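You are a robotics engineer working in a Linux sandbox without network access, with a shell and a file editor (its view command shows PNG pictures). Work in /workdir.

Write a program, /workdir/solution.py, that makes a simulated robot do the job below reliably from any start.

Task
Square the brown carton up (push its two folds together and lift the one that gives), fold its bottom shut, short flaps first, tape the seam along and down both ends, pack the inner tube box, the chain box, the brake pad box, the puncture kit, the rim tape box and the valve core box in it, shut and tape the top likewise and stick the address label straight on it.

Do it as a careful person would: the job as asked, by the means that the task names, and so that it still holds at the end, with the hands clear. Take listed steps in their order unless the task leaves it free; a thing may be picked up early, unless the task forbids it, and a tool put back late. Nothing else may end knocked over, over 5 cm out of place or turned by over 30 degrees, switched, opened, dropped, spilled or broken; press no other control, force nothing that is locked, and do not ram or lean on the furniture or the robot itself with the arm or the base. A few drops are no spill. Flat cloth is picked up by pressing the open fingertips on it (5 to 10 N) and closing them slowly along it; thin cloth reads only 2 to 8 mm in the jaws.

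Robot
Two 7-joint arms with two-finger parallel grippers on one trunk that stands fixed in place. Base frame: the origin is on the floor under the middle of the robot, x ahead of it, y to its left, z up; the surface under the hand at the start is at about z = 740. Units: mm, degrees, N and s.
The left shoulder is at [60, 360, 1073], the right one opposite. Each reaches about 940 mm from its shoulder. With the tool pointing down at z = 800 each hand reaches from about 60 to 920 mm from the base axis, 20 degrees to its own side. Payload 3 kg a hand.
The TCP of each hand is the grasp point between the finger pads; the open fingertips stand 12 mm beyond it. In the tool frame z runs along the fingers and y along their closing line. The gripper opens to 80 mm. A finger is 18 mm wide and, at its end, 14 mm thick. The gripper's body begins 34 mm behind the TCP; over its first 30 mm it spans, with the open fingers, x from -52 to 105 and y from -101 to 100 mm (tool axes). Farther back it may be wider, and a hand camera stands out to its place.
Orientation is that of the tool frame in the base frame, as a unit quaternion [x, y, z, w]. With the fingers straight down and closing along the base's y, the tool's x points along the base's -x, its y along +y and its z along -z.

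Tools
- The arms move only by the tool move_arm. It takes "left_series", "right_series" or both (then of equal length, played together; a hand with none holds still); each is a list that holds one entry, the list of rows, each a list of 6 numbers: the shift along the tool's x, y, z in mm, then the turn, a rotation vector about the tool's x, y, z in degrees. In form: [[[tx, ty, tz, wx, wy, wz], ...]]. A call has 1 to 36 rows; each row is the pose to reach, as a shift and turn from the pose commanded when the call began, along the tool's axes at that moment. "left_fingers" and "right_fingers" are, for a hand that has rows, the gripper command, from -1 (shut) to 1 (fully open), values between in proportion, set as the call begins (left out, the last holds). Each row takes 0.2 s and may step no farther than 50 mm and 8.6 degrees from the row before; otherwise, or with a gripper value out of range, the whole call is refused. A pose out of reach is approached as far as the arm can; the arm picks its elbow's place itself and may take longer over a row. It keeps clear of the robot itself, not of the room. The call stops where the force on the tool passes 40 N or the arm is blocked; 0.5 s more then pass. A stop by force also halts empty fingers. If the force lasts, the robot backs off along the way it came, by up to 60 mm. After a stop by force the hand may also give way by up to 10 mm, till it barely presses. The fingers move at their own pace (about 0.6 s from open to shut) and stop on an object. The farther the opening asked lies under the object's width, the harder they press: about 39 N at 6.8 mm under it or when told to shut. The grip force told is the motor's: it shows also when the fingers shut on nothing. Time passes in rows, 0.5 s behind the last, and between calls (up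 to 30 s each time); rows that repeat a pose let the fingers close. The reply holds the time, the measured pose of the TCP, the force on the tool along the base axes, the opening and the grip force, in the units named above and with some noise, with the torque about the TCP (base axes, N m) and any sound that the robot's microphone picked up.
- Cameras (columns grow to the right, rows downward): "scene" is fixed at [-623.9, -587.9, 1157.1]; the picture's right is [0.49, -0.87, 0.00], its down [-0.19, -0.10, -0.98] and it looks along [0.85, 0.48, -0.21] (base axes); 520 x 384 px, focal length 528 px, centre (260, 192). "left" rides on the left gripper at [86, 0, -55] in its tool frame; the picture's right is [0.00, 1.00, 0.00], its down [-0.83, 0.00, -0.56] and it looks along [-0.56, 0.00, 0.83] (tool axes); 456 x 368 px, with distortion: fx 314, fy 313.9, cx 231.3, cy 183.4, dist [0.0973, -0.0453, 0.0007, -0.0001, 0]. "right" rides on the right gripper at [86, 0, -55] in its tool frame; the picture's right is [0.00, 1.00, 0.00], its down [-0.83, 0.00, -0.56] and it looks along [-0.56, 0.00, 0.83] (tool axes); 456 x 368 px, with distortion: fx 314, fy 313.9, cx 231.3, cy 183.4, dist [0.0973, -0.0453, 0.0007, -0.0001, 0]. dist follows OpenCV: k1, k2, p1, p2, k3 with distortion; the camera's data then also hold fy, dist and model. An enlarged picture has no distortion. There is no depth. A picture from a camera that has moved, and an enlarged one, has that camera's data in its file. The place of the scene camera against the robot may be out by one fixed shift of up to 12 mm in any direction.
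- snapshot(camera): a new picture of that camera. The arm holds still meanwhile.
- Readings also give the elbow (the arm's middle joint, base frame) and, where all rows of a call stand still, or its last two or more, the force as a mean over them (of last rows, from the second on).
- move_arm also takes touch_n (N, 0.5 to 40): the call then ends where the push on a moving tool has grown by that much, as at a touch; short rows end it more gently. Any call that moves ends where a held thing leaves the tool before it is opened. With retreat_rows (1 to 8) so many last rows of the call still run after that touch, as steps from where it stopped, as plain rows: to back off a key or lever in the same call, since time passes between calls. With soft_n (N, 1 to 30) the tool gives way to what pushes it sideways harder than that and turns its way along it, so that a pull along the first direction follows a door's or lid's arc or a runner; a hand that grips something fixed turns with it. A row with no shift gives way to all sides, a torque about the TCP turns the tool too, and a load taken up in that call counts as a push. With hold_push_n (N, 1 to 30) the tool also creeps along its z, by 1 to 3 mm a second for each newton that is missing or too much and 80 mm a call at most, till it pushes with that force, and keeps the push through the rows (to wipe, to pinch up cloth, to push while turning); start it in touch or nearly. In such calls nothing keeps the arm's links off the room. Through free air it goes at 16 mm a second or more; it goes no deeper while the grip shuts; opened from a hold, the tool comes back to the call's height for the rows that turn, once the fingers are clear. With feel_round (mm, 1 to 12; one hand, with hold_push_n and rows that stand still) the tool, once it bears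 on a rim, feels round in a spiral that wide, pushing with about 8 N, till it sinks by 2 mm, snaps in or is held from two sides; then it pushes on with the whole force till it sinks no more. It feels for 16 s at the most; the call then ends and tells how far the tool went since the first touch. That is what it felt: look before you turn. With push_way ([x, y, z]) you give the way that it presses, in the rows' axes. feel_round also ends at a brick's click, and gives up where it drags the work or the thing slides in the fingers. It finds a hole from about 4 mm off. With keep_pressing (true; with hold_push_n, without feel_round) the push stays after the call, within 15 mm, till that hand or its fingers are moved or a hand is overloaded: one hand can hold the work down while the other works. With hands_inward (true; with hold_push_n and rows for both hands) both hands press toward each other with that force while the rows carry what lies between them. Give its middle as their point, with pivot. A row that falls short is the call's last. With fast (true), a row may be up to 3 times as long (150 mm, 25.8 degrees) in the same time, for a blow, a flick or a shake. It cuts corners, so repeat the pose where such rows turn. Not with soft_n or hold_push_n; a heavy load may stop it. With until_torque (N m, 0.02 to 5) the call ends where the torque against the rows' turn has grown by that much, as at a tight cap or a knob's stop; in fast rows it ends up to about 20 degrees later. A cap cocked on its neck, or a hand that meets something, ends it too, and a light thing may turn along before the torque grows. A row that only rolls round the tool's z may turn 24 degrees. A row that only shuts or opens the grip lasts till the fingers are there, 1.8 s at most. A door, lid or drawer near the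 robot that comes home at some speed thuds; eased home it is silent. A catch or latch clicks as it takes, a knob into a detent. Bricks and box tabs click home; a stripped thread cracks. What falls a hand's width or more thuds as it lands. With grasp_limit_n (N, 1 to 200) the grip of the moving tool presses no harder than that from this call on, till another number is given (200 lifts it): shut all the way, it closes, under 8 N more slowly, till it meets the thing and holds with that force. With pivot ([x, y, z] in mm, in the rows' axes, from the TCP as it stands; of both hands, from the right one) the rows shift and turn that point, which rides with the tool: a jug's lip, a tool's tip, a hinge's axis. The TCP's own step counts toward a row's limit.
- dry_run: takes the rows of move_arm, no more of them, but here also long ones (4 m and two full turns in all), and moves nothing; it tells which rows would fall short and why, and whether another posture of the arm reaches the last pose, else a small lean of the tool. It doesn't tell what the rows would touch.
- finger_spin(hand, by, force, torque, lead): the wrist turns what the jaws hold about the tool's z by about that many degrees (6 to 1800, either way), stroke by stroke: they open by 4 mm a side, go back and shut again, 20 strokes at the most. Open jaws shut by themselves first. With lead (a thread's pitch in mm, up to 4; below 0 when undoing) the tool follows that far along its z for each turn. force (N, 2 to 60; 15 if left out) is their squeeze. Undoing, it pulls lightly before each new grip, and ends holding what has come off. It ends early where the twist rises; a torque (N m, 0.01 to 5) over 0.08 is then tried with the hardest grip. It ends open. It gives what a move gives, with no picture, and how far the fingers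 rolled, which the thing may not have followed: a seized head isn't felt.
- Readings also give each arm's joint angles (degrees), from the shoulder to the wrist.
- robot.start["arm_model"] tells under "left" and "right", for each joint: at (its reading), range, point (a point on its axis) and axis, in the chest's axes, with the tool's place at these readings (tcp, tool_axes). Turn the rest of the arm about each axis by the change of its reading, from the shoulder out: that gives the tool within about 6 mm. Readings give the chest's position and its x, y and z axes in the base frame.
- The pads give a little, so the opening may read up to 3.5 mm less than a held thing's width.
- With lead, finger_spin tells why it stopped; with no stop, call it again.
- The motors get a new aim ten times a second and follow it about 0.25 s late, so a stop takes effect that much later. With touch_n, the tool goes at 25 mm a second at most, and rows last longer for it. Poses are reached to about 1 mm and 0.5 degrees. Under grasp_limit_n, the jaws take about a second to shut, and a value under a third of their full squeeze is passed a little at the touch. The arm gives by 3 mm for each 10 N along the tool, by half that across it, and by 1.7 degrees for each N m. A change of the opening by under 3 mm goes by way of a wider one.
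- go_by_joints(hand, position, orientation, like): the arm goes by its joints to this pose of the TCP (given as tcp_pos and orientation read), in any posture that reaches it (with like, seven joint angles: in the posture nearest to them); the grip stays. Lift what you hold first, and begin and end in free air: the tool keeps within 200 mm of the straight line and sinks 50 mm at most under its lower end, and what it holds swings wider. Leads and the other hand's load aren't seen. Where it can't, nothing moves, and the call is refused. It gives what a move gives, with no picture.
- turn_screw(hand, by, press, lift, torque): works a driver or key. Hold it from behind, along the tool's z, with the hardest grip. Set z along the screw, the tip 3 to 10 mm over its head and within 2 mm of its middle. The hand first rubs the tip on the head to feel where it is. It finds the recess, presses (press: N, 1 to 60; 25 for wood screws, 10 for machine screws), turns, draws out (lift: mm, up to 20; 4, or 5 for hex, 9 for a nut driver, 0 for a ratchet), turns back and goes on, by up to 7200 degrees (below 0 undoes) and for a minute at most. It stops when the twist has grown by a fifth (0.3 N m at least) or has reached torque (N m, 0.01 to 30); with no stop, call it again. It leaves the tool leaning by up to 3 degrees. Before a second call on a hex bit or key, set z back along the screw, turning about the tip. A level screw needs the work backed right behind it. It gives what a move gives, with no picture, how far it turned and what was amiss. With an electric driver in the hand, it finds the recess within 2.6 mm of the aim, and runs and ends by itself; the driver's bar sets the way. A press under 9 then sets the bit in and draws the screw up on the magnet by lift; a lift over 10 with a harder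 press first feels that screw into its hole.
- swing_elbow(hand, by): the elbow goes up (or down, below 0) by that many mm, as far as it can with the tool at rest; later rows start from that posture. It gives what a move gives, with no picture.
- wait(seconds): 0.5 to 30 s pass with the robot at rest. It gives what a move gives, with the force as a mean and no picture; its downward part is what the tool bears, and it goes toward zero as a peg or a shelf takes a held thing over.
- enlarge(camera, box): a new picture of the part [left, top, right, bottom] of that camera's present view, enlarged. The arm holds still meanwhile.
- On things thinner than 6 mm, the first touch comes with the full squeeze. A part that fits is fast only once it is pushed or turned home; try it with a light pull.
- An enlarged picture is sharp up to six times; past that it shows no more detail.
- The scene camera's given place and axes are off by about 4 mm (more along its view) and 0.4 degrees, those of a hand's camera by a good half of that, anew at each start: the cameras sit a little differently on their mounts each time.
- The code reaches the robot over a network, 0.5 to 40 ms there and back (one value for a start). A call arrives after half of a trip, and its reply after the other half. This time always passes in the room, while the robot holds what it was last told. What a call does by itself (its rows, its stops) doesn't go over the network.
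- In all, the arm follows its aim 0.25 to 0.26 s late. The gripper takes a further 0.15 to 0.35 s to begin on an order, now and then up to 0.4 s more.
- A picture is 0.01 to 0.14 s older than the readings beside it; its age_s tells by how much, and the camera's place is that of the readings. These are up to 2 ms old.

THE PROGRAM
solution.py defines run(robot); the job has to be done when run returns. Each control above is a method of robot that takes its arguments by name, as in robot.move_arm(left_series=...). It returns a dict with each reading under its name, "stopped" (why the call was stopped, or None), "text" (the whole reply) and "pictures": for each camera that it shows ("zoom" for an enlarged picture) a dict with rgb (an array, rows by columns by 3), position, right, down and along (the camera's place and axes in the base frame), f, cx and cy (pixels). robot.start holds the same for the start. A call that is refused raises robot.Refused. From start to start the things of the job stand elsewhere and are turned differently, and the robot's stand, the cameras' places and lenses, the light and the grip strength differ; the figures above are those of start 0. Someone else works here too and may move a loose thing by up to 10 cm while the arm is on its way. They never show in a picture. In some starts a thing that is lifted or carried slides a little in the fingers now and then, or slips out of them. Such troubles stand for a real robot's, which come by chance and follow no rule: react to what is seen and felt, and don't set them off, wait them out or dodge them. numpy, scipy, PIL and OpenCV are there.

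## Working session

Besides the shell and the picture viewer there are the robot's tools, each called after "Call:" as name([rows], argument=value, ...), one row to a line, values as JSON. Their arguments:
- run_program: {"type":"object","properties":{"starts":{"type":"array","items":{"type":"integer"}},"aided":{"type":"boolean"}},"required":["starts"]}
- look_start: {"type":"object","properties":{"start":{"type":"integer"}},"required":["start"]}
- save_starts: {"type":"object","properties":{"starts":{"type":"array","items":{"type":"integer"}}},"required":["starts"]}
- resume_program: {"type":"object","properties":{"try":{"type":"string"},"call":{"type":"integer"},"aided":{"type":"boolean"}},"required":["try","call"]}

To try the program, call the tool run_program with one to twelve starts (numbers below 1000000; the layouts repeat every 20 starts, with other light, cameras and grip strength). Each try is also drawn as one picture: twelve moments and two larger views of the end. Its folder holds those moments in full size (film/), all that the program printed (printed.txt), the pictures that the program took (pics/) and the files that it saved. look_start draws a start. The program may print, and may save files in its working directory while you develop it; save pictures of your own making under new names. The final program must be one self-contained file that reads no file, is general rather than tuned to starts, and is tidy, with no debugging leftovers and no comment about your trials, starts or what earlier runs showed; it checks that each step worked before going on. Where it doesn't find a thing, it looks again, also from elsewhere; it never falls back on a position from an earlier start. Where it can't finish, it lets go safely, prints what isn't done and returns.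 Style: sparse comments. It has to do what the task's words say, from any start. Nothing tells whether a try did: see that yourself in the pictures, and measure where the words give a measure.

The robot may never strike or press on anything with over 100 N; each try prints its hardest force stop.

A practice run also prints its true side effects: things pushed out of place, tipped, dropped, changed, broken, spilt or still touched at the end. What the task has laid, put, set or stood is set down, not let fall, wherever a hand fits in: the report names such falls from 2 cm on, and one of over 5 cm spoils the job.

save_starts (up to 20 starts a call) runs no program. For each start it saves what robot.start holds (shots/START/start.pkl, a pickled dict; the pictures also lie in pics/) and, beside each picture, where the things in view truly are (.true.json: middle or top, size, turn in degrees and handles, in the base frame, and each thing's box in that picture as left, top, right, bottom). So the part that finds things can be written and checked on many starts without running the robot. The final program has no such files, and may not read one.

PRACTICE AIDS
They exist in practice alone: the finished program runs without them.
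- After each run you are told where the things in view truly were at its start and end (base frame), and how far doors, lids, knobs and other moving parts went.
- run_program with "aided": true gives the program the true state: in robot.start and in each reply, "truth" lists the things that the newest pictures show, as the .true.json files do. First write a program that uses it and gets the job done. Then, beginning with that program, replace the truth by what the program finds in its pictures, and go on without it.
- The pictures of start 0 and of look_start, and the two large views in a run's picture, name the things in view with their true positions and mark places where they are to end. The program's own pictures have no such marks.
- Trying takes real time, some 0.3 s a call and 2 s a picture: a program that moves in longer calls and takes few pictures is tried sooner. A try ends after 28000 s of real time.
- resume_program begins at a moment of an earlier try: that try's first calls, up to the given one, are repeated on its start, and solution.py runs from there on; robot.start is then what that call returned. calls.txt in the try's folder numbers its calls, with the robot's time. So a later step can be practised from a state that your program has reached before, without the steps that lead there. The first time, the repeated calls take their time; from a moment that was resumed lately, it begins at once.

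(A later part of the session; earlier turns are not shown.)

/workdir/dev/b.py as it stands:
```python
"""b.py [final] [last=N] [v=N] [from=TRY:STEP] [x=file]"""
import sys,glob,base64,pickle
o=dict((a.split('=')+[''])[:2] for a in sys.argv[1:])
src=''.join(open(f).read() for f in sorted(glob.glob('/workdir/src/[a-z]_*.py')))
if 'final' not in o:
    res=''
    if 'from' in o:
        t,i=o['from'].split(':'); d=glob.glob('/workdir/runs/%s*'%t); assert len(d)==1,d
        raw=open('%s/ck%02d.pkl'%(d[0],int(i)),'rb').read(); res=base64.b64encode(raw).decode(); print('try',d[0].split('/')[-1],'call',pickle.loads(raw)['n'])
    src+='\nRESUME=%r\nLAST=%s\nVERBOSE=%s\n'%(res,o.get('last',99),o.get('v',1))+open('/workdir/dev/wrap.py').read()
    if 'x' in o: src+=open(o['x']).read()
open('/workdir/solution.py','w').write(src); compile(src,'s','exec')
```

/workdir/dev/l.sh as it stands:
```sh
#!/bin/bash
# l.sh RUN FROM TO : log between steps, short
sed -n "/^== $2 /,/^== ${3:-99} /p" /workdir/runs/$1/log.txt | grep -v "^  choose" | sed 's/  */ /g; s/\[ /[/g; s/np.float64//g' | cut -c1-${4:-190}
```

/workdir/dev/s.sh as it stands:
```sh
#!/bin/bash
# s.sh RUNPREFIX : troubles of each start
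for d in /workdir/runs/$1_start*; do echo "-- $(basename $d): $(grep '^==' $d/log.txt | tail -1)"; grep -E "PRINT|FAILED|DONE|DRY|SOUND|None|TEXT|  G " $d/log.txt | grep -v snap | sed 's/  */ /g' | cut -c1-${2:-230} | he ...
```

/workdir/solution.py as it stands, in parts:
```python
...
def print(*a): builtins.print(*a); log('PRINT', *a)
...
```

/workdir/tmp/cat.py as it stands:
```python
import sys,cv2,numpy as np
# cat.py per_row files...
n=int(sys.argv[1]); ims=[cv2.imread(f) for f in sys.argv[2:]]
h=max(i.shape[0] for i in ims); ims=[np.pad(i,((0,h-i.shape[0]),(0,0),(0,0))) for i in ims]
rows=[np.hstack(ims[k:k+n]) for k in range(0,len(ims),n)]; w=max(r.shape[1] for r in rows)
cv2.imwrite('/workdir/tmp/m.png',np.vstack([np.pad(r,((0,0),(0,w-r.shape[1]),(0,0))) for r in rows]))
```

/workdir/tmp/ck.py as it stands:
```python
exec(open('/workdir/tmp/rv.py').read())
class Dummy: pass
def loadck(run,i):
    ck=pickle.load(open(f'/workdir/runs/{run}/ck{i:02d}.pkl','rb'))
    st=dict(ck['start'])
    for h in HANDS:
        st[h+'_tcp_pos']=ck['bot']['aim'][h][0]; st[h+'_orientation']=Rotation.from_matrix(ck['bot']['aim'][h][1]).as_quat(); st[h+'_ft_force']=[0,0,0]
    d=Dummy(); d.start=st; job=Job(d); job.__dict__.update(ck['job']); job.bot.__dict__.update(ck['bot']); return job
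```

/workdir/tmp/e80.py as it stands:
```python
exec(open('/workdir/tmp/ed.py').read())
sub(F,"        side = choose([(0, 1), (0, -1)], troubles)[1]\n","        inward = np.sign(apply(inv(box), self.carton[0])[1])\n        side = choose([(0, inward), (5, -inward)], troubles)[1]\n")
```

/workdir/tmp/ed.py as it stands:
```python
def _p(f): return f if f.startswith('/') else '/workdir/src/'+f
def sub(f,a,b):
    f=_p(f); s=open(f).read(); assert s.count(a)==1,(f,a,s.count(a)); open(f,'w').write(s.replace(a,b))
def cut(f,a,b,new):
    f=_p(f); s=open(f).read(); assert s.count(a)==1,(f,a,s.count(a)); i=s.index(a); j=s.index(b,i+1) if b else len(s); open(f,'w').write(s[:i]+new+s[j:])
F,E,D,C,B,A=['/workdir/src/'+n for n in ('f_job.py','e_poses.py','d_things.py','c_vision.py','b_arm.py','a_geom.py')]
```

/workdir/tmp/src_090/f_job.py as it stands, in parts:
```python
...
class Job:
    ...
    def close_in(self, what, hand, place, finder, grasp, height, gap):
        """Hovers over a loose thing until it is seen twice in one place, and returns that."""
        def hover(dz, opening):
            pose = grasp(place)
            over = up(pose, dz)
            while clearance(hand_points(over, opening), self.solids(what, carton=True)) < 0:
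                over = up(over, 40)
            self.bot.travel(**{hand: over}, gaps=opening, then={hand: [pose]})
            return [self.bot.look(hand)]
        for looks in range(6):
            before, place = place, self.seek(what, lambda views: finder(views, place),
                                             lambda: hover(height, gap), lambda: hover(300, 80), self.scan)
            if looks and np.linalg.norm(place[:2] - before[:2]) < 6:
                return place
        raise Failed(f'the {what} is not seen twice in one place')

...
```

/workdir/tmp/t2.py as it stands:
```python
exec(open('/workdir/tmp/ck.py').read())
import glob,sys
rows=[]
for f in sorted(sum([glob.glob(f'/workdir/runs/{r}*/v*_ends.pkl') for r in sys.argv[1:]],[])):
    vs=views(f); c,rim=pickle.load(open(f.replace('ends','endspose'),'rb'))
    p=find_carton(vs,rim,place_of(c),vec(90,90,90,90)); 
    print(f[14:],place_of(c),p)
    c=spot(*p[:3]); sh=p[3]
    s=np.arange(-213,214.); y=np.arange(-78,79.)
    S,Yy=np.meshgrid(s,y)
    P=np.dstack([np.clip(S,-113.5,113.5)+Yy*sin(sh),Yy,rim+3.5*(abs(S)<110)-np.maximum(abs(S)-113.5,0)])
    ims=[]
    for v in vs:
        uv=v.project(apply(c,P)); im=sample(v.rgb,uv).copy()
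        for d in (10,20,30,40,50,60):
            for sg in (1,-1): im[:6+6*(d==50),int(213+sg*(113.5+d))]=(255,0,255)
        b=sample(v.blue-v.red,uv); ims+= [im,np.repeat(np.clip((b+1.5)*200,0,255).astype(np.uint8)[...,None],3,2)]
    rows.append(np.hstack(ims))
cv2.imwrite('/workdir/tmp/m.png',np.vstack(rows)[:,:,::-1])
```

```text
start 333: the program ran to its end; ended at 755 s after 438 calls; force stops 0; side effects: none; picture: runs/090_start333/film.png
truly, at the start (base frame, mm): brown carton middle [525.0, 167.0, 742.0], turned -70.0 degrees; inner tube box middle [465.0, 456.0, 761.0], turned 90.0 degrees; brown carton inside top [483.0, 152.0, 818.0], turned -70.0 degrees; chain box middle [368.0, 450.0, 754.0], turned 26.0 degrees; brake pad box middle [662.0, 454.0, 755.0], turned 1.0 degrees; puncture kit middle [693.0, 345.0, 751.0], turned -44.0 degrees; rim tape box middle [501.0, 344.0, 752.0], turned -154.0 degrees; valve core box middle [563.0, 467.0, 752.0], turned 43.0 degrees; address label middle [434.0, -353.0, 815.0], turned -100.0 degrees; brown carton back wall middle [577.0, 26.0, 751.0], turned to 178.0 degrees (shut 90.0, open 0.0); brown carton back top flap middle [660.0, 57.0, 751.0], turned to 0.0 degrees (shut 90.0, open 0.0); brown carton back bottom flap middle [494.0, -4.0, 751.0], turned to 0.0 degrees (shut 90.0, open 0.0); red tape gun middle [557.0, -188.0, 769.0], turned 4.0 degrees; sprocket spacer middle [603.0, 555.0, 755.0], turned -90.0 degrees; brown carton front top flap middle [609.0, 198.0, 742.0], turned to 0.0 degrees (shut 90.0, open 0.0); brown carton left wall middle [513.0, 200.0, 748.0], turned to 2.0 degrees (shut 90.0, open 0.0)
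truly, at the end (base frame, mm): brown carton middle [534.0, 61.0, 792.0], turned -163.0 degrees; address label middle [526.0, 109.0, 845.0], turned -73.0 degrees; brown carton front top flap middle [523.0, 98.0, 843.0], turned to 90.2 degrees (shut 90.0, open 0.0); brown carton back top flap middle [499.0, 171.0, 843.0], turned to 90.1 degrees (shut 90.0, open 0.0); brown carton right top flap middle [440.0, 114.0, 839.0], turned to 89.9 degrees (shut 90.0, open 0.0); brown carton left top flap middle [582.0, 155.0, 839.0], turned to 89.9 degrees (shut 90.0, open 0.0); brown carton back wall middle [488.0, 208.0, 792.0], turned to 90.8 degrees (shut 90.0, open 0.0); brown carton right wall middle [404.0, 102.0, 792.0], turned to 89.2 degrees (shut 90.0, open 0.0); brown carton left wall middle [618.0, 166.0, 792.0], turned to 89.2 degrees (shut 90.0, open 0.0); red tape gun middle [557.0, -195.0, 769.0], turned -1.0 degrees; sprocket spacer middle [603.0, 555.0, 755.0], turned -90.0 degrees
truly, parts that move: brown carton back wall turns from 90 (shut) to 0 (open) degrees: 178 at the start, 46.3 to 178 on the way, 90.8 at the end; brown carton back top flap turns from 90 (shut) to 0 (open) degrees: 0 at the start, -117.2 to 90.3 on the way, 90.1 at the end; brown carton back bottom flap turns from 90 (shut) to 0 (open) degrees: 0 at the start, 0 to 90 on the way, 90 at the end; brown carton front top flap turns from 90 (shut) to 0 (open) degrees: 0 at the start, -116.4 to 90.3 on the way, 90.2 at the end; brown carton left wall turns from 90 (shut) to 0 (open) degrees: 2 at the start, 2 to 133.7 on the way, 89.2 at the end; brown carton left bottom flap turns from 90 (shut) to 0 (open) degrees: 0 at the start, 0 to 164 on the way, 89.7 at the end; brown carton front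 bottom flap turns from 90 (shut) to 0 (open) degrees: 0 at the start, 0 to 90.3 on the way, 90 at the end; brown carton left top flap turns from 90 (shut) to 0 (open) degrees: 0 at the start, -125.1 to 133.5 on the way, 89.9 at the end

start 338: the program ran to its end; ended at 771 s after 441 calls; force stops 0; side effects: none; picture: runs/090_start338/film.png
truly, at the start (base frame, mm): brown carton middle [606.0, 203.0, 742.0], turned -79.0 degrees; inner tube box middle [784.0, 269.0, 761.0], turned -107.0 degrees; brown carton inside top [562.0, 194.0, 818.0], turned -79.0 degrees; chain box middle [499.0, 507.0, 754.0], turned -104.0 degrees; brake pad box middle [577.0, 378.0, 755.0], turned 142.0 degrees; puncture kit middle [727.0, 404.0, 751.0], turned -47.0 degrees; rim tape box middle [829.0, 399.0, 752.0], turned -122.0 degrees; valve core box middle [726.0, 484.0, 752.0], turned -177.0 degrees; address label middle [505.0, -300.0, 815.0], turned -91.0 degrees; brown carton back bottom flap middle [547.0, 39.0, 751.0], turned to 0.0 degrees (shut 90.0, open 0.0); brown carton back wall middle [634.0, 56.0, 751.0], turned to 178.0 degrees (shut 90.0, open 0.0); red tape gun middle [632.0, -141.0, 769.0], turned 1.0 degrees; brown carton back top flap middle [722.0, 72.0, 751.0], turned to 0.0 degrees (shut 90.0, open 0.0); brown carton front bottom flap middle [519.0, 186.0, 742.0], turned to 0.0 degrees (shut 90.0, open 0.0); brown carton left bottom flap middle [516.0, 221.0, 748.0], turned to 0.0 degrees (shut 90.0, open 0.0); brown carton left wall middle [599.0, 237.0, 748.0], turned to 2.0 degrees (shut 90.0, open 0.0)
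truly, at the end (base frame, mm): brown carton middle [562.0, 37.0, 792.0], turned -162.0 degrees; address label middle [549.0, 78.0, 845.0], turned -72.0 degrees; brown carton back top flap middle [527.0, 147.0, 843.0], turned to 90.2 degrees (shut 90.0, open 0.0); brown carton front top flap middle [551.0, 73.0, 843.0], turned to 90.2 degrees (shut 90.0, open 0.0); brown carton right top flap middle [469.0, 88.0, 839.0], turned to 89.9 degrees (shut 90.0, open 0.0); brown carton left top flap middle [609.0, 132.0, 839.0], turned to 89.9 degrees (shut 90.0, open 0.0); brown carton back wall middle [515.0, 183.0, 792.0], turned to 90.2 degrees (shut 90.0, open 0.0); brown carton right wall middle [432.0, 76.0, 792.0], turned to 89.8 degrees (shut 90.0, open 0.0); brown carton left wall middle [645.0, 144.0, 792.0], turned to 89.8 degrees (shut 90.0, open 0.0); red tape gun middle [634.0, -139.0, 769.0], turned -1.0 degrees; label feeder middle [531.0, -301.0, 777.0], turned -91.0 degrees
truly, parts that move: brown carton back bottom flap turns from 90 (shut) to 0 (open) degrees: 0 at the start, 0 to 90.3 on the way, 90 at the end; brown carton back wall turns from 90 (shut) to 0 (open) degrees: 178 at the start, 45.6 to 178 on the way, 90.2 at the end; brown carton back top flap turns from 90 (shut) to 0 (open) degrees: 0 at the start, -115.9 to 90.3 on the way, 90.2 at the end; brown carton front bottom flap turns from 90 (shut) to 0 (open) degrees: 0 at the start, 0 to 90.3 on the way, 90 at the end; brown carton left bottom flap turns from 90 (shut) to 0 (open) degrees: 0 at the start, 0 to 161.3 on the way, 89.7 at the end; brown carton left wall turns from 90 (shut) to 0 (open) degrees: 2 at the start, 2 to 134.4 on the way, 89.8 at the end; brown carton left top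 flap turns from 90 (shut) to 0 (open) degrees: 0 at the start, -122.4 to 134.1 on the way, 89.9 at the end; brown carton front top flap turns from 90 (shut) to 0 (open) degrees: 0 at the start, -116.2 to 90.6 on the way, 90.2 at the end
```

```bash
cd /workdir; dev/s.sh 090 170 14 | grep -v ' G droop'
```

```text
-- 090_start300: == 21 press the label down (call 426, 747s)
DONE 437 765.6
-- 090_start303: == 21 press the label down (call 442, 768s)
DONE 453 788.9
-- 090_start306: == 21 press the label down (call 418, 742s)
DONE 429 760.4
-- 090_start307: == 21 press the label down (call 535, 931s)
PRINT pack the puncture kit: stopped in row 8 (left hand): the held thing left the tool; the commanded pose is now the measured one
 273 SOUND ['heard: thud']
PRINT pack the brake pad box: stopped in row 11 (left hand): the held thing left the tool; the commanded pose is now the measured one
 282 find_box brake pad box None 0.2s
 284 find_box brake pad box None 0.2s
PRINT tape the top: the tape gun has turned in the fingers
DONE 547 950.6
-- 090_start308: == 21 press the label down (call 416, 739s)
DONE 427 757.7
-- 090_start309: == 21 press the label down (call 426, 738s)
DONE 437 758.4
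-- 090_start310: == 21 press the label down (call 429, 758s)
DONE 441 778.5
-- 090_start311: == 21 press the label down (call 419, 732s)
DONE 431 751.9
-- 090_start321: == 21 press the label down (call 429, 766s)
DONE 441 787.8
-- 090_start322: == 9 pack the puncture kit (call 197, 338s)
PRINT pack the puncture kit: the puncture kit is not seen twice in one place
PRINT pack the puncture kit: the puncture kit is not seen twice in one place
PRINT pack the puncture kit: the puncture kit is not seen twice in one place
PRINT pack the puncture kit: the puncture kit is not seen twice in one place
PRINT pack the puncture kit: the puncture kit is not seen twice in one place
FAILED Failed('the puncture kit is not seen twice in one place') [('attempt', 2040), ('attempt', 2034), ('pack', 1919), ('see_box', 1871), ('close_in', 1243)]
-- 090_start333: == 21 press the label down (call 423, 735s)
 266 find_box chain box None 0.1s
DONE 435 755.0
-- 090_start338: == 21 press the label down (call 427, 750s)
DONE 438 770.4
```

```bash
cd /workdir; dev/l.sh 090_start322 9 99 150 | head -34; cd runs/090_start322; python3 ../../tmp/cat.py 4 $(ls v2*_box.png | head -4)
```

```text
== 9 pack the puncture kit (call 197, 338s)
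 198 move 342s r [430 -399 1080] F[0.2 -0.4 -0.4] g80 [-8, -32, 2, 148, 1, 64, -6] 
 199 move 348s l [636 142 967] F[-0.3 -0.5 0.6] g56 [22, 15, 0, 117, -8, 41, 105] 
 200 move 349s l [639 143 810] F[-0.9 0.2 0. ] g56 
 201 find_box puncture kit [637.2 170.7 77.6 75. 40. 22. ] 0.1s
 202 move 355s l [639 191 963] F[-0.2 0. -0.8] g56 [-2, 14, 18, 121, -2, 38, -71] 
 203 move 356s l [639 196 965] F[0. 0.6 0.2] g56 
 204 move 357s l [639 194 807] F[-1. -0.7 0.3] g56 
 205 find_box puncture kit [636.2 163.6 77.1 75. 40. 22. ] 0.1s
 206 move 363s l [631 144 957] F[0.5 0.4 -0.3] g56 [22, 18, 0, 113, -5, 49, 87] 
 207 move 364s l [630 139 957] F[-0.3 0.9 1. ] g56 
 208 move 366s l [630 140 806] F[-0.1 -0.8 1. ] g56 
 209 find_box puncture kit [637.6 171.6 77.4 75. 40. 22. ] 0.1s
 210 move 372s l [641 191 966] F[-0.2 0.6 0.4] g56 [-2, 14, 18, 120, -3, 39, -71] 
 211 move 373s l [641 196 966] F[0.9 -0.8 0.4] g56 
 212 move 374s l [639 195 808] F[-0.6 -0.3 -0.2] g56 
 213 find_box puncture kit [636.2 163.8 77.2 75. 40. 22. ] 0.1s
 214 move 380s l [633 144 958] F[-0.7 0.3 0.7] g56 [22, 18, -1, 112, -4, 50, 86] 
 215 move 381s l [633 140 958] F[-0.3 -0.6 0.6] g56 
 216 move 382s l [633 141 807] F[-0.5 -0.4 -0.2] g56 
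 217 find_box puncture kit [637.6 171.5 77.5 75. 40. 22. ] 0.0s
 218 move 388s l [641 191 964] F[-1.2 -0.2 0.3] g56 [-2, 14, 18, 120, -3, 39, -71] 
 219 move 389s l [642 195 965] F[0.6 0.1 0.4] g56 
 220 move 391s l [643 195 807] F[-0.4 0.4 0.8] g56 
 221 find_box puncture kit [636.2 163.7 77.1 75. 40. 22. ] 0.0s
PRINT pack the puncture kit: the puncture kit is not seen twice in one place
 222 move 392s r [430 -399 1100] F[-0.1 0.6 -0.3] g80 
 223 move 394s l [639 198 984] F[-0.2 0.5 -0.4] g56 
 224 move 398s l [388 164 1107] F[0.7 0.4 -0.6] g80 [2, -35, 24, 144, 17, 69, -74] r [386 -167 1107] F[0. -0.2 0.1] g80 [25, -32, 5, 145, 4, 66, -63] 
 225 go_b 400s l [387 165 1106] F[0. 0.1 0.8] g80 [30, -32, 0, 145, 2, 66, -61] 
 227 find_carton [387.5 0.3 89.4 -0.4 -58.7 -71.3 -59.7 -64.1] 0.3s
 228 move 404s r [430 -399 1080] F[0.3 0.2 0.2] g80 [-7, -32, 1, 148, 0, 64, -7] 
 229 move 410s l [633 144 964] F[0.3 0.5 -0.2] g56 [19, 15, 3, 117, -9, 41, 105] 
 230 move 411s l [634 144 806] F[-0.4 0.1 0. ] g56 
```

View /workdir/tmp/m.png

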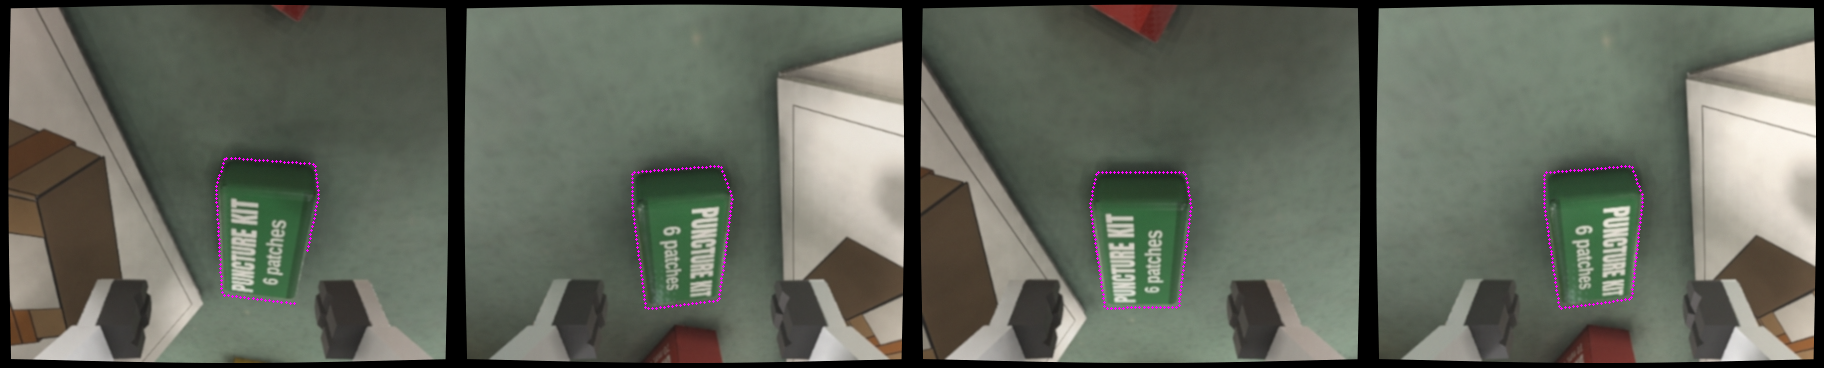

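```bash
cd /workdir; cat > tmp/e1.py <<'EOF'
exec(open('/workdir/tmp/ed.py').read())
sub(F,"np.linalg.norm(place[:2] - before[:2]) < 6:","np.linalg.norm(place[:2] - before[:2]) < 3 + 3 * looks:")
EOF
python3 tmp/e1.py; python3 tmp/t2.py $(cd runs; ls -d 090_start*)
```

```text
090_start300/v157_ends.pkl [493.9  80.   26.7] [489.8  84.   25.5   2.8  90.   90.   90.1  88.3]
090_start300/v399_ends.pkl [490.3 173.6  16.2] [486.8 174.1  15.3  -3.   90.2  90.   87.3  85.7]
090_start303/v173_ends.pkl [494.2 103.9  24.1] [494.8 108.2  24.6   2.4  90.   90.   88.1  87.2]
090_start303/v415_ends.pkl [492.3 172.8  18.6] [493.3 175.8  18.3   1.2  80.3  90.   84.9  85. ]
090_start306/v157_ends.pkl [542.1  62.5  18. ] [542.4  63.4  18.3   0.2  90.   90.   87.9  87.8]
090_start306/v392_ends.pkl [516.9  92.5  17.6] [514.8  90.8  17.3  -1.4  90.   90.   86.1  86.1]
090_start307/v167_ends.pkl [498.9 101.8  23.4] [500.  101.6  23.9   3.1  90.   90.   87.7  87.3]
090_start307/v509_ends.pkl [496.3 154.4  17.6] [495.4 155.3  17.6   1.1  90.1  90.   85.8  86.1]
090_start308/v152_ends.pkl [542.2  72.3  19.4] [542.3  72.7  17.6   0.8  88.7  89.3  90.9  90.9]
090_start308/v390_ends.pkl [518.7 135.7  16.7] [518.9 133.7  14.6  -1.3  79.8  90.2  84.6  85.9]
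090_start309/v163_ends.pkl [541.   61.1  16.9] [540.   59.9  17.8   2.7  90.1  90.   88.2  85.5]
090_start309/v400_ends.pkl [561.4  69.   17.2] [559.7  69.4  17.1  -0.3  90.4  89.6  87.2  88.7]
090_start310/v164_ends.pkl [494.3 103.4  25.2] [492.8 104.7  25.5   1.9  90.   90.8  88.8  98.5]
090_start310/v402_ends.pkl [513.1 131.5  16.1] [512.2 131.4  16.4  -0.2  91.5  89.8  90.4  96.5]
090_start311/v155_ends.pkl [542.   32.5  18.3] [544.1  35.9  19.7   3.9  90.   90.   88.3  86.5]
090_start311/v392_ends.pkl [541.4  88.3  16.1] [541.3  90.8  16.4  -1.3  89.2  90.3  87.6  90.2]
090_start321/v166_ends.pkl [535.  -22.5  27.7] [536.5 -22.4  27.1   1.7  90.   90.   86.8  80.4]
090_start321/v403_ends.pkl [467.9  43.8  15.9] [466.4  42.7  14.4  -4.4  90.   80.3  86.6  85.6]
090_start322/v159_ends.pkl [473.3 102.9  28.8] [470.3 103.3  29.5   4.   90.   90.   85.9  85.4]
090_start333/v153_ends.pkl [490.3 107.7  23.8] [491.  106.2  23.4   2.6  90.   90.   88.6  87.2]
090_start333/v397_ends.pkl [511.4 135.8  17.1] [512.3 133.2  17.1   0.8  90.2  83.3  86.6  86.6]
090_start338/v165_ends.pkl [538.5  59.9  17.2] [540.4  62.8  17.6   2.2  89.8  90.2  91.9  94.5]
090_start338/v401_ends.pkl [536.9 109.8  17.7] [539.2 111.4  17.8   0.1  91.1  90.7  88.6  96.2]
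```

View /workdir/tmp/m.png

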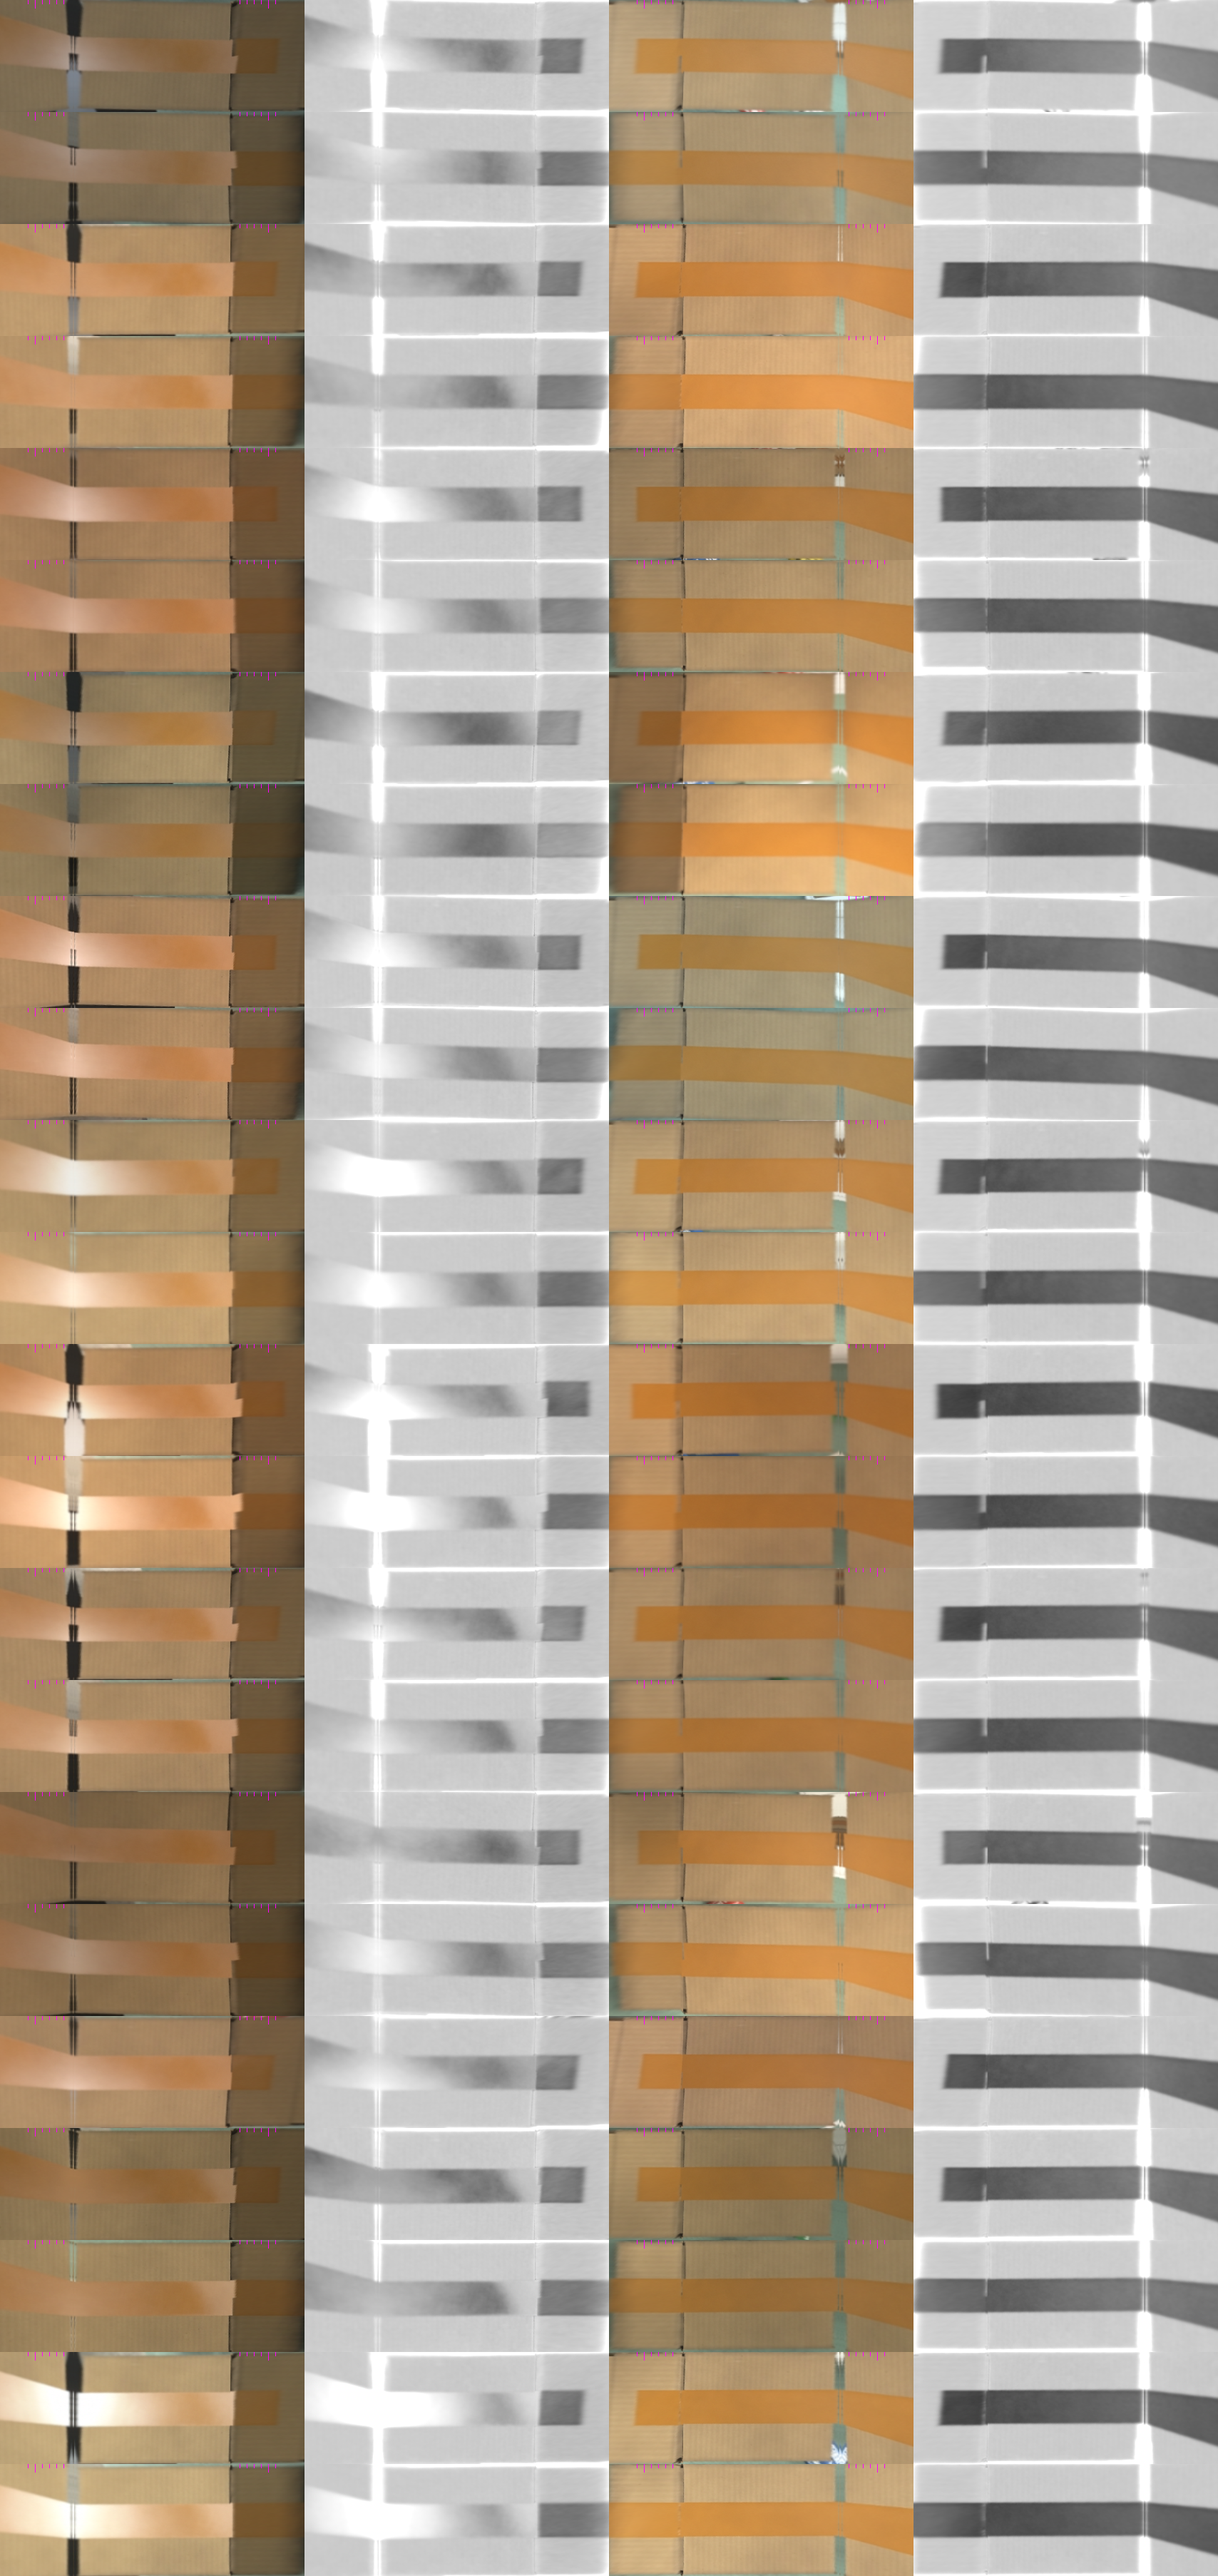

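View /workdir/runs/090_start303/film.png

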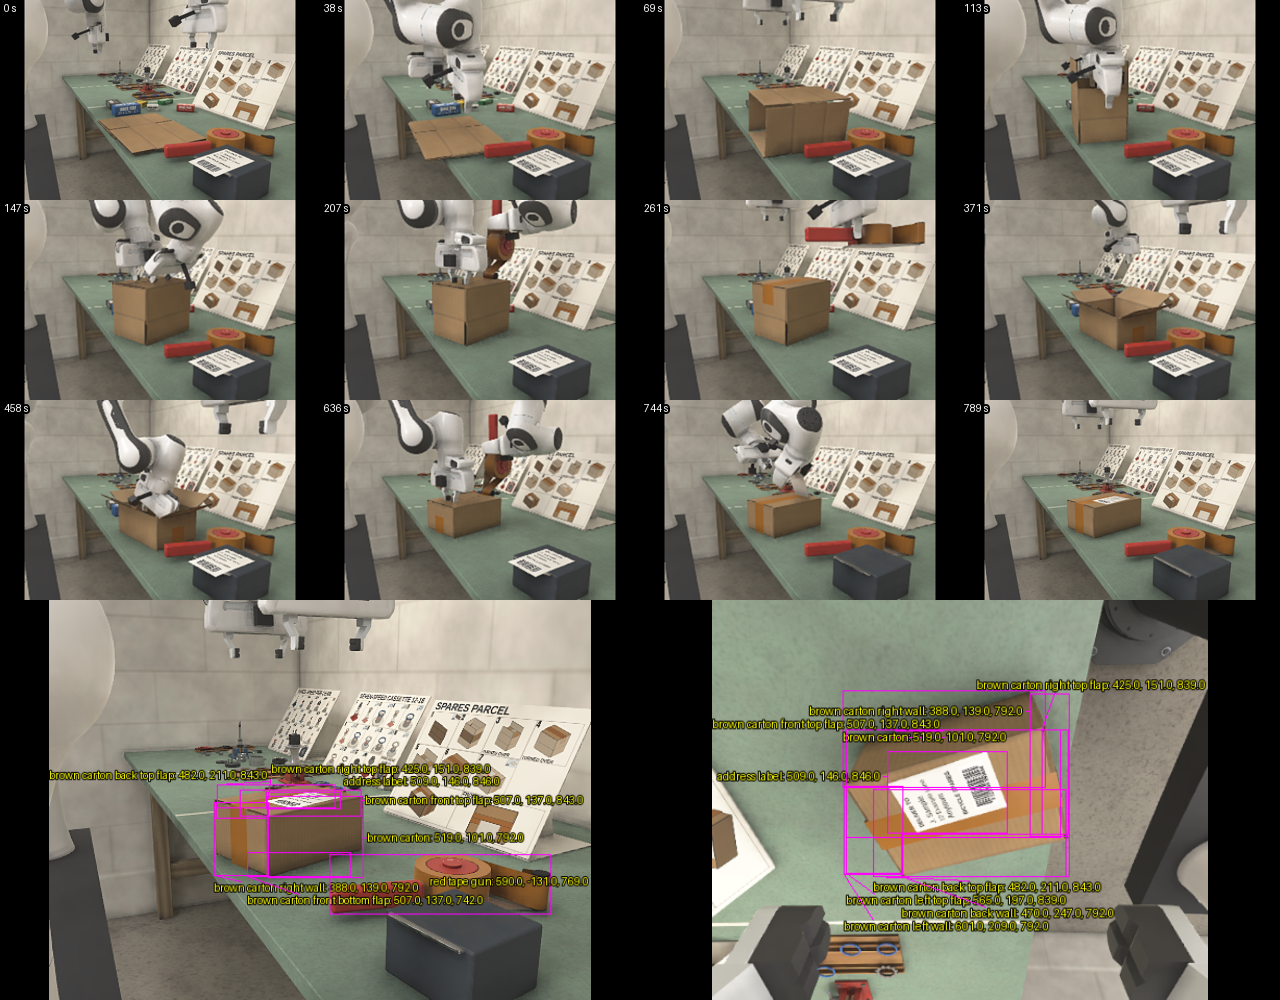

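```bash
cd /workdir; python3 dev/b.py final; python3 - <<'EOF'
import ast,re,collections
s=open('solution.py').read(); t=ast.parse(s)
cnt=collections.Counter(re.findall(r'[A-Za-z_]\w*',s))
for n in ast.walk(t):
    if isinstance(n,(ast.FunctionDef,ast.ClassDef)) and cnt[n.name]<2: print('unused def',n.name)
    if isinstance(n,ast.Name) and isinstance(n.ctx,ast.Store) and cnt[n.id]<2: print('unused name',n.id)
    if isinstance(n,ast.FunctionDef):
        used={m.id for m in ast.walk(n) if isinstance(m,ast.Name) and isinstance(m.ctx,ast.Load)}
        for a in n.args.args:
            if a.arg not in used and a.arg!='self': print('unused arg',n.name,a.arg)
        for m in ast.walk(n):
            if isinstance(m,ast.Name) and isinstance(m.ctx,ast.Store) and m.id not in used and m.id!='_': print('unused local',n.name,m.id)
L=s.splitlines(); print(len(L),'lines',sum(len(l)>120 for l in L),'>120',sum(len(l)>140 for l in L),'>140',max(map(len,L)))
EOF
python3 dev/b.py
```

```text
unused local on_label closing
unused local carton_solids out
2063 lines 62 >120 9 >140 165
```

Call:
run_program(starts=[342,344,345,352,354,355,356,357,359,361,362,373])

```text
start 342: the program ran to its end; ended at 785 s after 454 calls; force stops 0; side effects: none; picture: runs/091_start342/film.png
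truly, at the start (base frame, mm): brown carton middle [423.0, 100.0, 742.0], turned -90.0 degrees; inner tube box middle [420.0, 412.0, 761.0], turned 117.0 degrees; brown carton inside top [378.0, 100.0, 818.0], turned -90.0 degrees; chain box middle [314.0, 415.0, 754.0], turned 84.0 degrees; brake pad box middle [600.0, 31.0, 755.0], turned -131.0 degrees; puncture kit middle [638.0, 167.0, 751.0], turned -103.0 degrees; rim tape box middle [671.0, 353.0, 752.0], turned 76.0 degrees; valve core box middle [512.0, 381.0, 752.0], turned -127.0 degrees; address label middle [423.0, -410.0, 815.0], turned -90.0 degrees; brown carton back top flap middle [512.0, -50.0, 751.0], turned to 0.0 degrees (shut 90.0, open 0.0); leaflet middle [787.0, 25.0, 873.0], turned -90.0 degrees; brown carton front top flap middle [512.0, 100.0, 742.0], turned to 0.0 degrees (shut 90.0, open 0.0); brown carton back wall middle [423.0, -50.0, 751.0], turned to 178.0 degrees (shut 90.0, open 0.0); brown carton left top flap middle [508.0, 135.0, 748.0], turned to 0.0 degrees (shut 90.0, open 0.0); brown carton left wall middle [423.0, 135.0, 748.0], turned to 2.0 degrees (shut 90.0, open 0.0); red tape gun middle [452.0, -255.0, 769.0], turned 0.0 degrees
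truly, at the end (base frame, mm): brown carton middle [491.0, 38.0, 792.0], turned -163.0 degrees; address label middle [486.0, 79.0, 845.0], turned -75.0 degrees; brown carton back top flap middle [455.0, 148.0, 843.0], turned to 90.2 degrees (shut 90.0, open 0.0); brown carton front top flap middle [480.0, 75.0, 843.0], turned to 90.2 degrees (shut 90.0, open 0.0); brown carton left top flap middle [538.0, 132.0, 839.0], turned to 89.9 degrees (shut 90.0, open 0.0); brown carton right top flap middle [397.0, 91.0, 839.0], turned to 89.9 degrees (shut 90.0, open 0.0); brown carton back wall middle [444.0, 185.0, 792.0], turned to 91.1 degrees (shut 90.0, open 0.0); brown carton left wall middle [575.0, 144.0, 792.0], turned to 88.9 degrees (shut 90.0, open 0.0); brown carton right wall middle [360.0, 80.0, 792.0], turned to 88.9 degrees (shut 90.0, open 0.0); red tape gun middle [449.0, -265.0, 769.0], turned -5.0 degrees; leaflet middle [787.0, 25.0, 873.0], turned -90.0 degrees; sprocket spacer middle [553.0, 505.0, 755.0], turned -90.0 degrees; sprocket spacer middle [628.0, 505.0, 755.0], turned -90.0 degrees
truly, parts that move: brown carton back top flap turns from 90 (shut) to 0 (open) degrees: 0 at the start, -117.7 to 90.3 on the way, 90.2 at the end; brown carton front top flap turns from 90 (shut) to 0 (open) degrees: 0 at the start, -119.8 to 90.4 on the way, 90.2 at the end; brown carton back wall turns from 90 (shut) to 0 (open) degrees: 178 at the start, 45.1 to 178 on the way, 91.1 at the end; brown carton left top flap turns from 90 (shut) to 0 (open) degrees: 0 at the start, -120.7 to 133.4 on the way, 89.9 at the end; brown carton left wall turns from 90 (shut) to 0 (open) degrees: 2 at the start, 2 to 134.9 on the way, 88.9 at the end; brown carton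 left bottom flap turns from 90 (shut) to 0 (open) degrees: 0 at the start, 0 to 165.4 on the way, 89.7 at the end; brown carton right top flap turns from 90 (shut) to 0 (open) degrees: -0 at the start, -129.6 to 134.8 on the way, 89.9 at the end; brown carton back bottom flap turns from 90 (shut) to 0 (open) degrees: 0 at the start, 0 to 90.3 on the way, 90 at the end

start 344: the program ran to its end; ended at 755 s after 440 calls; force stops 0; side effects: none; picture: runs/091_start344/film.png
truly, at the start (base frame, mm): brown carton middle [404.0, 204.0, 742.0], turned -82.0 degrees; inner tube box middle [377.0, 395.0, 761.0], turned 9.0 degrees; brown carton inside top [360.0, 198.0, 818.0], turned -82.0 degrees; chain box middle [406.0, 530.0, 754.0], turned -107.0 degrees; brake pad box middle [512.0, 382.0, 755.0], turned 7.0 degrees; puncture kit middle [612.0, 189.0, 751.0], turned 119.0 degrees; rim tape box middle [594.0, 298.0, 752.0], turned -118.0 degrees; valve core box middle [692.0, 466.0, 752.0], turned -10.0 degrees; address label middle [488.0, -325.0, 815.0], turned -84.0 degrees; brown carton back top flap middle [512.0, 67.0, 751.0], turned to 0.0 degrees (shut 90.0, open 0.0); red tape gun middle [483.0, -126.0, 769.0], turned 5.0 degrees; brown carton back wall middle [424.0, 56.0, 751.0], turned to 178.0 degrees (shut 90.0, open 0.0); sprocket spacer middle [553.0, 605.0, 755.0], turned -90.0 degrees; brown carton back bottom flap middle [336.0, 44.0, 751.0], turned to 0.0 degrees (shut 90.0, open 0.0); brown carton left top flap middle [484.0, 250.0, 748.0], turned to 0.0 degrees (shut 90.0, open 0.0); brown carton left wall middle [400.0, 239.0, 748.0], turned to 2.0 degrees (shut 90.0, open 0.0)
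truly, at the end (base frame, mm): brown carton middle [513.0, 104.0, 792.0], turned -163.0 degrees; address label middle [497.0, 144.0, 845.0], turned -73.0 degrees; brown carton back top flap middle [477.0, 213.0, 843.0], turned to 90.1 degrees (shut 90.0, open 0.0); brown carton front top flap middle [502.0, 140.0, 843.0], turned to 90.2 degrees (shut 90.0, open 0.0); brown carton left top flap middle [560.0, 198.0, 839.0], turned to 89.9 degrees (shut 90.0, open 0.0); brown carton right top flap middle [419.0, 156.0, 839.0], turned to 89.9 degrees (shut 90.0, open 0.0); brown carton back wall middle [465.0, 250.0, 792.0], turned to 90.9 degrees (shut 90.0, open 0.0); brown carton left wall middle [596.0, 210.0, 792.0], turned to 89.1 degrees (shut 90.0, open 0.0); brown carton right wall middle [382.0, 144.0, 792.0], turned to 89.1 degrees (shut 90.0, open 0.0); red tape gun middle [489.0, -122.0, 769.0], turned 5.0 degrees; brown carton back bottom flap middle [477.0, 213.0, 742.0], turned to 90.0 degrees (shut 90.0, open 0.0); leaflet middle [787.0, 152.0, 873.0], turned -94.0 degrees; sprocket spacer middle [553.0, 605.0, 755.0], turned -90.0 degrees
truly, parts that move: brown carton back top flap turns from 90 (shut) to 0 (open) degrees: 0 at the start, -117 to 90.3 on the way, 90.1 at the end; brown carton back wall turns from 90 (shut) to 0 (open) degrees: 178 at the start, 45.4 to 178 on the way, 90.9 at the end; brown carton back bottom flap turns from 90 (shut) to 0 (open) degrees: 0 at the start, 0 to 90.3 on the way, 90 at the end; brown carton left top flap turns from 90 (shut) to 0 (open) degrees: 0 at the start, -124.9 to 133.3 on the way, 89.9 at the end; brown carton left wall turns from 90 (shut) to 0 (open) degrees: 2 at the start, 2 to 134.6 on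 the way, 89.1 at the end; brown carton left bottom flap turns from 90 (shut) to 0 (open) degrees: 0 at the start, 0 to 165.7 on the way, 89.7 at the end; brown carton front bottom flap turns from 90 (shut) to 0 (open) degrees: 0 at the start, 0 to 90.3 on the way, 90 at the end; brown carton front top flap turns from 90 (shut) to 0 (open) degrees: 0 at the start, -116.2 to 90.3 on the way, 90.2 at the end

start 345: the program ran to its end; ended at 786 s after 450 calls; force stops 0; side effects: none; picture: runs/091_start345/film.png
truly, at the start (base frame, mm): brown carton middle [619.0, 46.0, 742.0], turned 175.0 degrees; inner tube box middle [412.0, 304.0, 761.0], turned 0.0 degrees; brown carton inside top [623.0, 91.0, 818.0], turned 175.0 degrees; chain box middle [429.0, 431.0, 754.0], turned -27.0 degrees; brake pad box middle [334.0, 416.0, 755.0], turned -89.0 degrees; puncture kit middle [533.0, 292.0, 751.0], turned -79.0 degrees; rim tape box middle [613.0, 366.0, 752.0], turned -67.0 degrees; valve core box middle [750.0, 275.0, 752.0], turned 67.0 degrees; address label middle [434.0, -404.0, 815.0], turned -102.0 degrees; brown carton front top flap middle [612.0, -42.0, 742.0], turned to 0.0 degrees (shut 90.0, open 0.0); brown carton left top flap middle [647.0, -41.0, 748.0], turned to 0.0 degrees (shut 90.0, open 0.0); red tape gun middle [490.0, -250.0, 769.0], turned 1.0 degrees; brown carton back top flap middle [463.0, -30.0, 751.0], turned to 0.0 degrees (shut 90.0, open 0.0); brown carton left wall middle [654.0, 43.0, 748.0], turned to 2.0 degrees (shut 90.0, open 0.0); brown carton right top flap middle [428.0, -23.0, 744.0], turned to -0.0 degrees (shut 90.0, open 0.0); sprocket spacer middle [603.0, 505.0, 755.0], turned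 -90.0 degrees
truly, at the end (base frame, mm): brown carton middle [559.0, 37.0, 792.0], turned -163.0 degrees; address label middle [550.0, 79.0, 845.0], turned -73.0 degrees; brown carton front top flap middle [547.0, 74.0, 843.0], turned to 90.2 degrees (shut 90.0, open 0.0); brown carton back top flap middle [522.0, 147.0, 843.0], turned to 90.1 degrees (shut 90.0, open 0.0); brown carton right top flap middle [464.0, 89.0, 839.0], turned to 89.9 degrees (shut 90.0, open 0.0); brown carton left top flap middle [605.0, 132.0, 839.0], turned to 89.9 degrees (shut 90.0, open 0.0); brown carton back wall middle [510.0, 183.0, 792.0], turned to 91.1 degrees (shut 90.0, open 0.0); brown carton right wall middle [428.0, 77.0, 792.0], turned to 88.9 degrees (shut 90.0, open 0.0); brown carton left wall middle [641.0, 144.0, 792.0], turned to 88.9 degrees (shut 90.0, open 0.0); red tape gun middle [485.0, -256.0, 769.0], turned -5.0 degrees; sprocket spacer middle [603.0, 505.0, 755.0], turned -90.0 degrees; leaflet middle [869.0, -9.0, 873.0], turned -84.0 degrees; sprocket spacer middle [678.0, 505.0, 755.0], turned -90.0 degrees
truly, parts that move: brown carton front top flap turns from 90 (shut) to 0 (open) degrees: 0 at the start, -119.8 to 90.6 on the way, 90.2 at the end; brown carton left top flap turns from 90 (shut) to 0 (open) degrees: 0 at the start, -124.2 to 134.5 on the way, 89.9 at the end; brown carton back top flap turns from 90 (shut) to 0 (open) degrees: 0 at the start, -117.7 to 90.3 on the way, 90.1 at the end; brown carton left wall turns from 90 (shut) to 0 (open) degrees: 2 at the start, 2 to 133.9 on the way, 88.9 at the end; brown carton right top flap turns from 90 (shut) to 0 (open) degrees: -0 at the start, -121.9 to 133.6 on the way, 89.9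 at the end; brown carton back bottom flap turns from 90 (shut) to 0 (open) degrees: 0 at the start, -0.3 to 90 on the way, 90 at the end; brown carton right bottom flap turns from 90 (shut) to 0 (open) degrees: -0 at the start, -0 to 163.6 on the way, 89.6 at the end; brown carton front bottom flap turns from 90 (shut) to 0 (open) degrees: 0 at the start, -0.3 to 89.6 on the way, 89.4 at the end

start 352: the program ran to its end; ended at 801 s after 459 calls; force stops 0; side effects: none; picture: runs/091_start352/film.png
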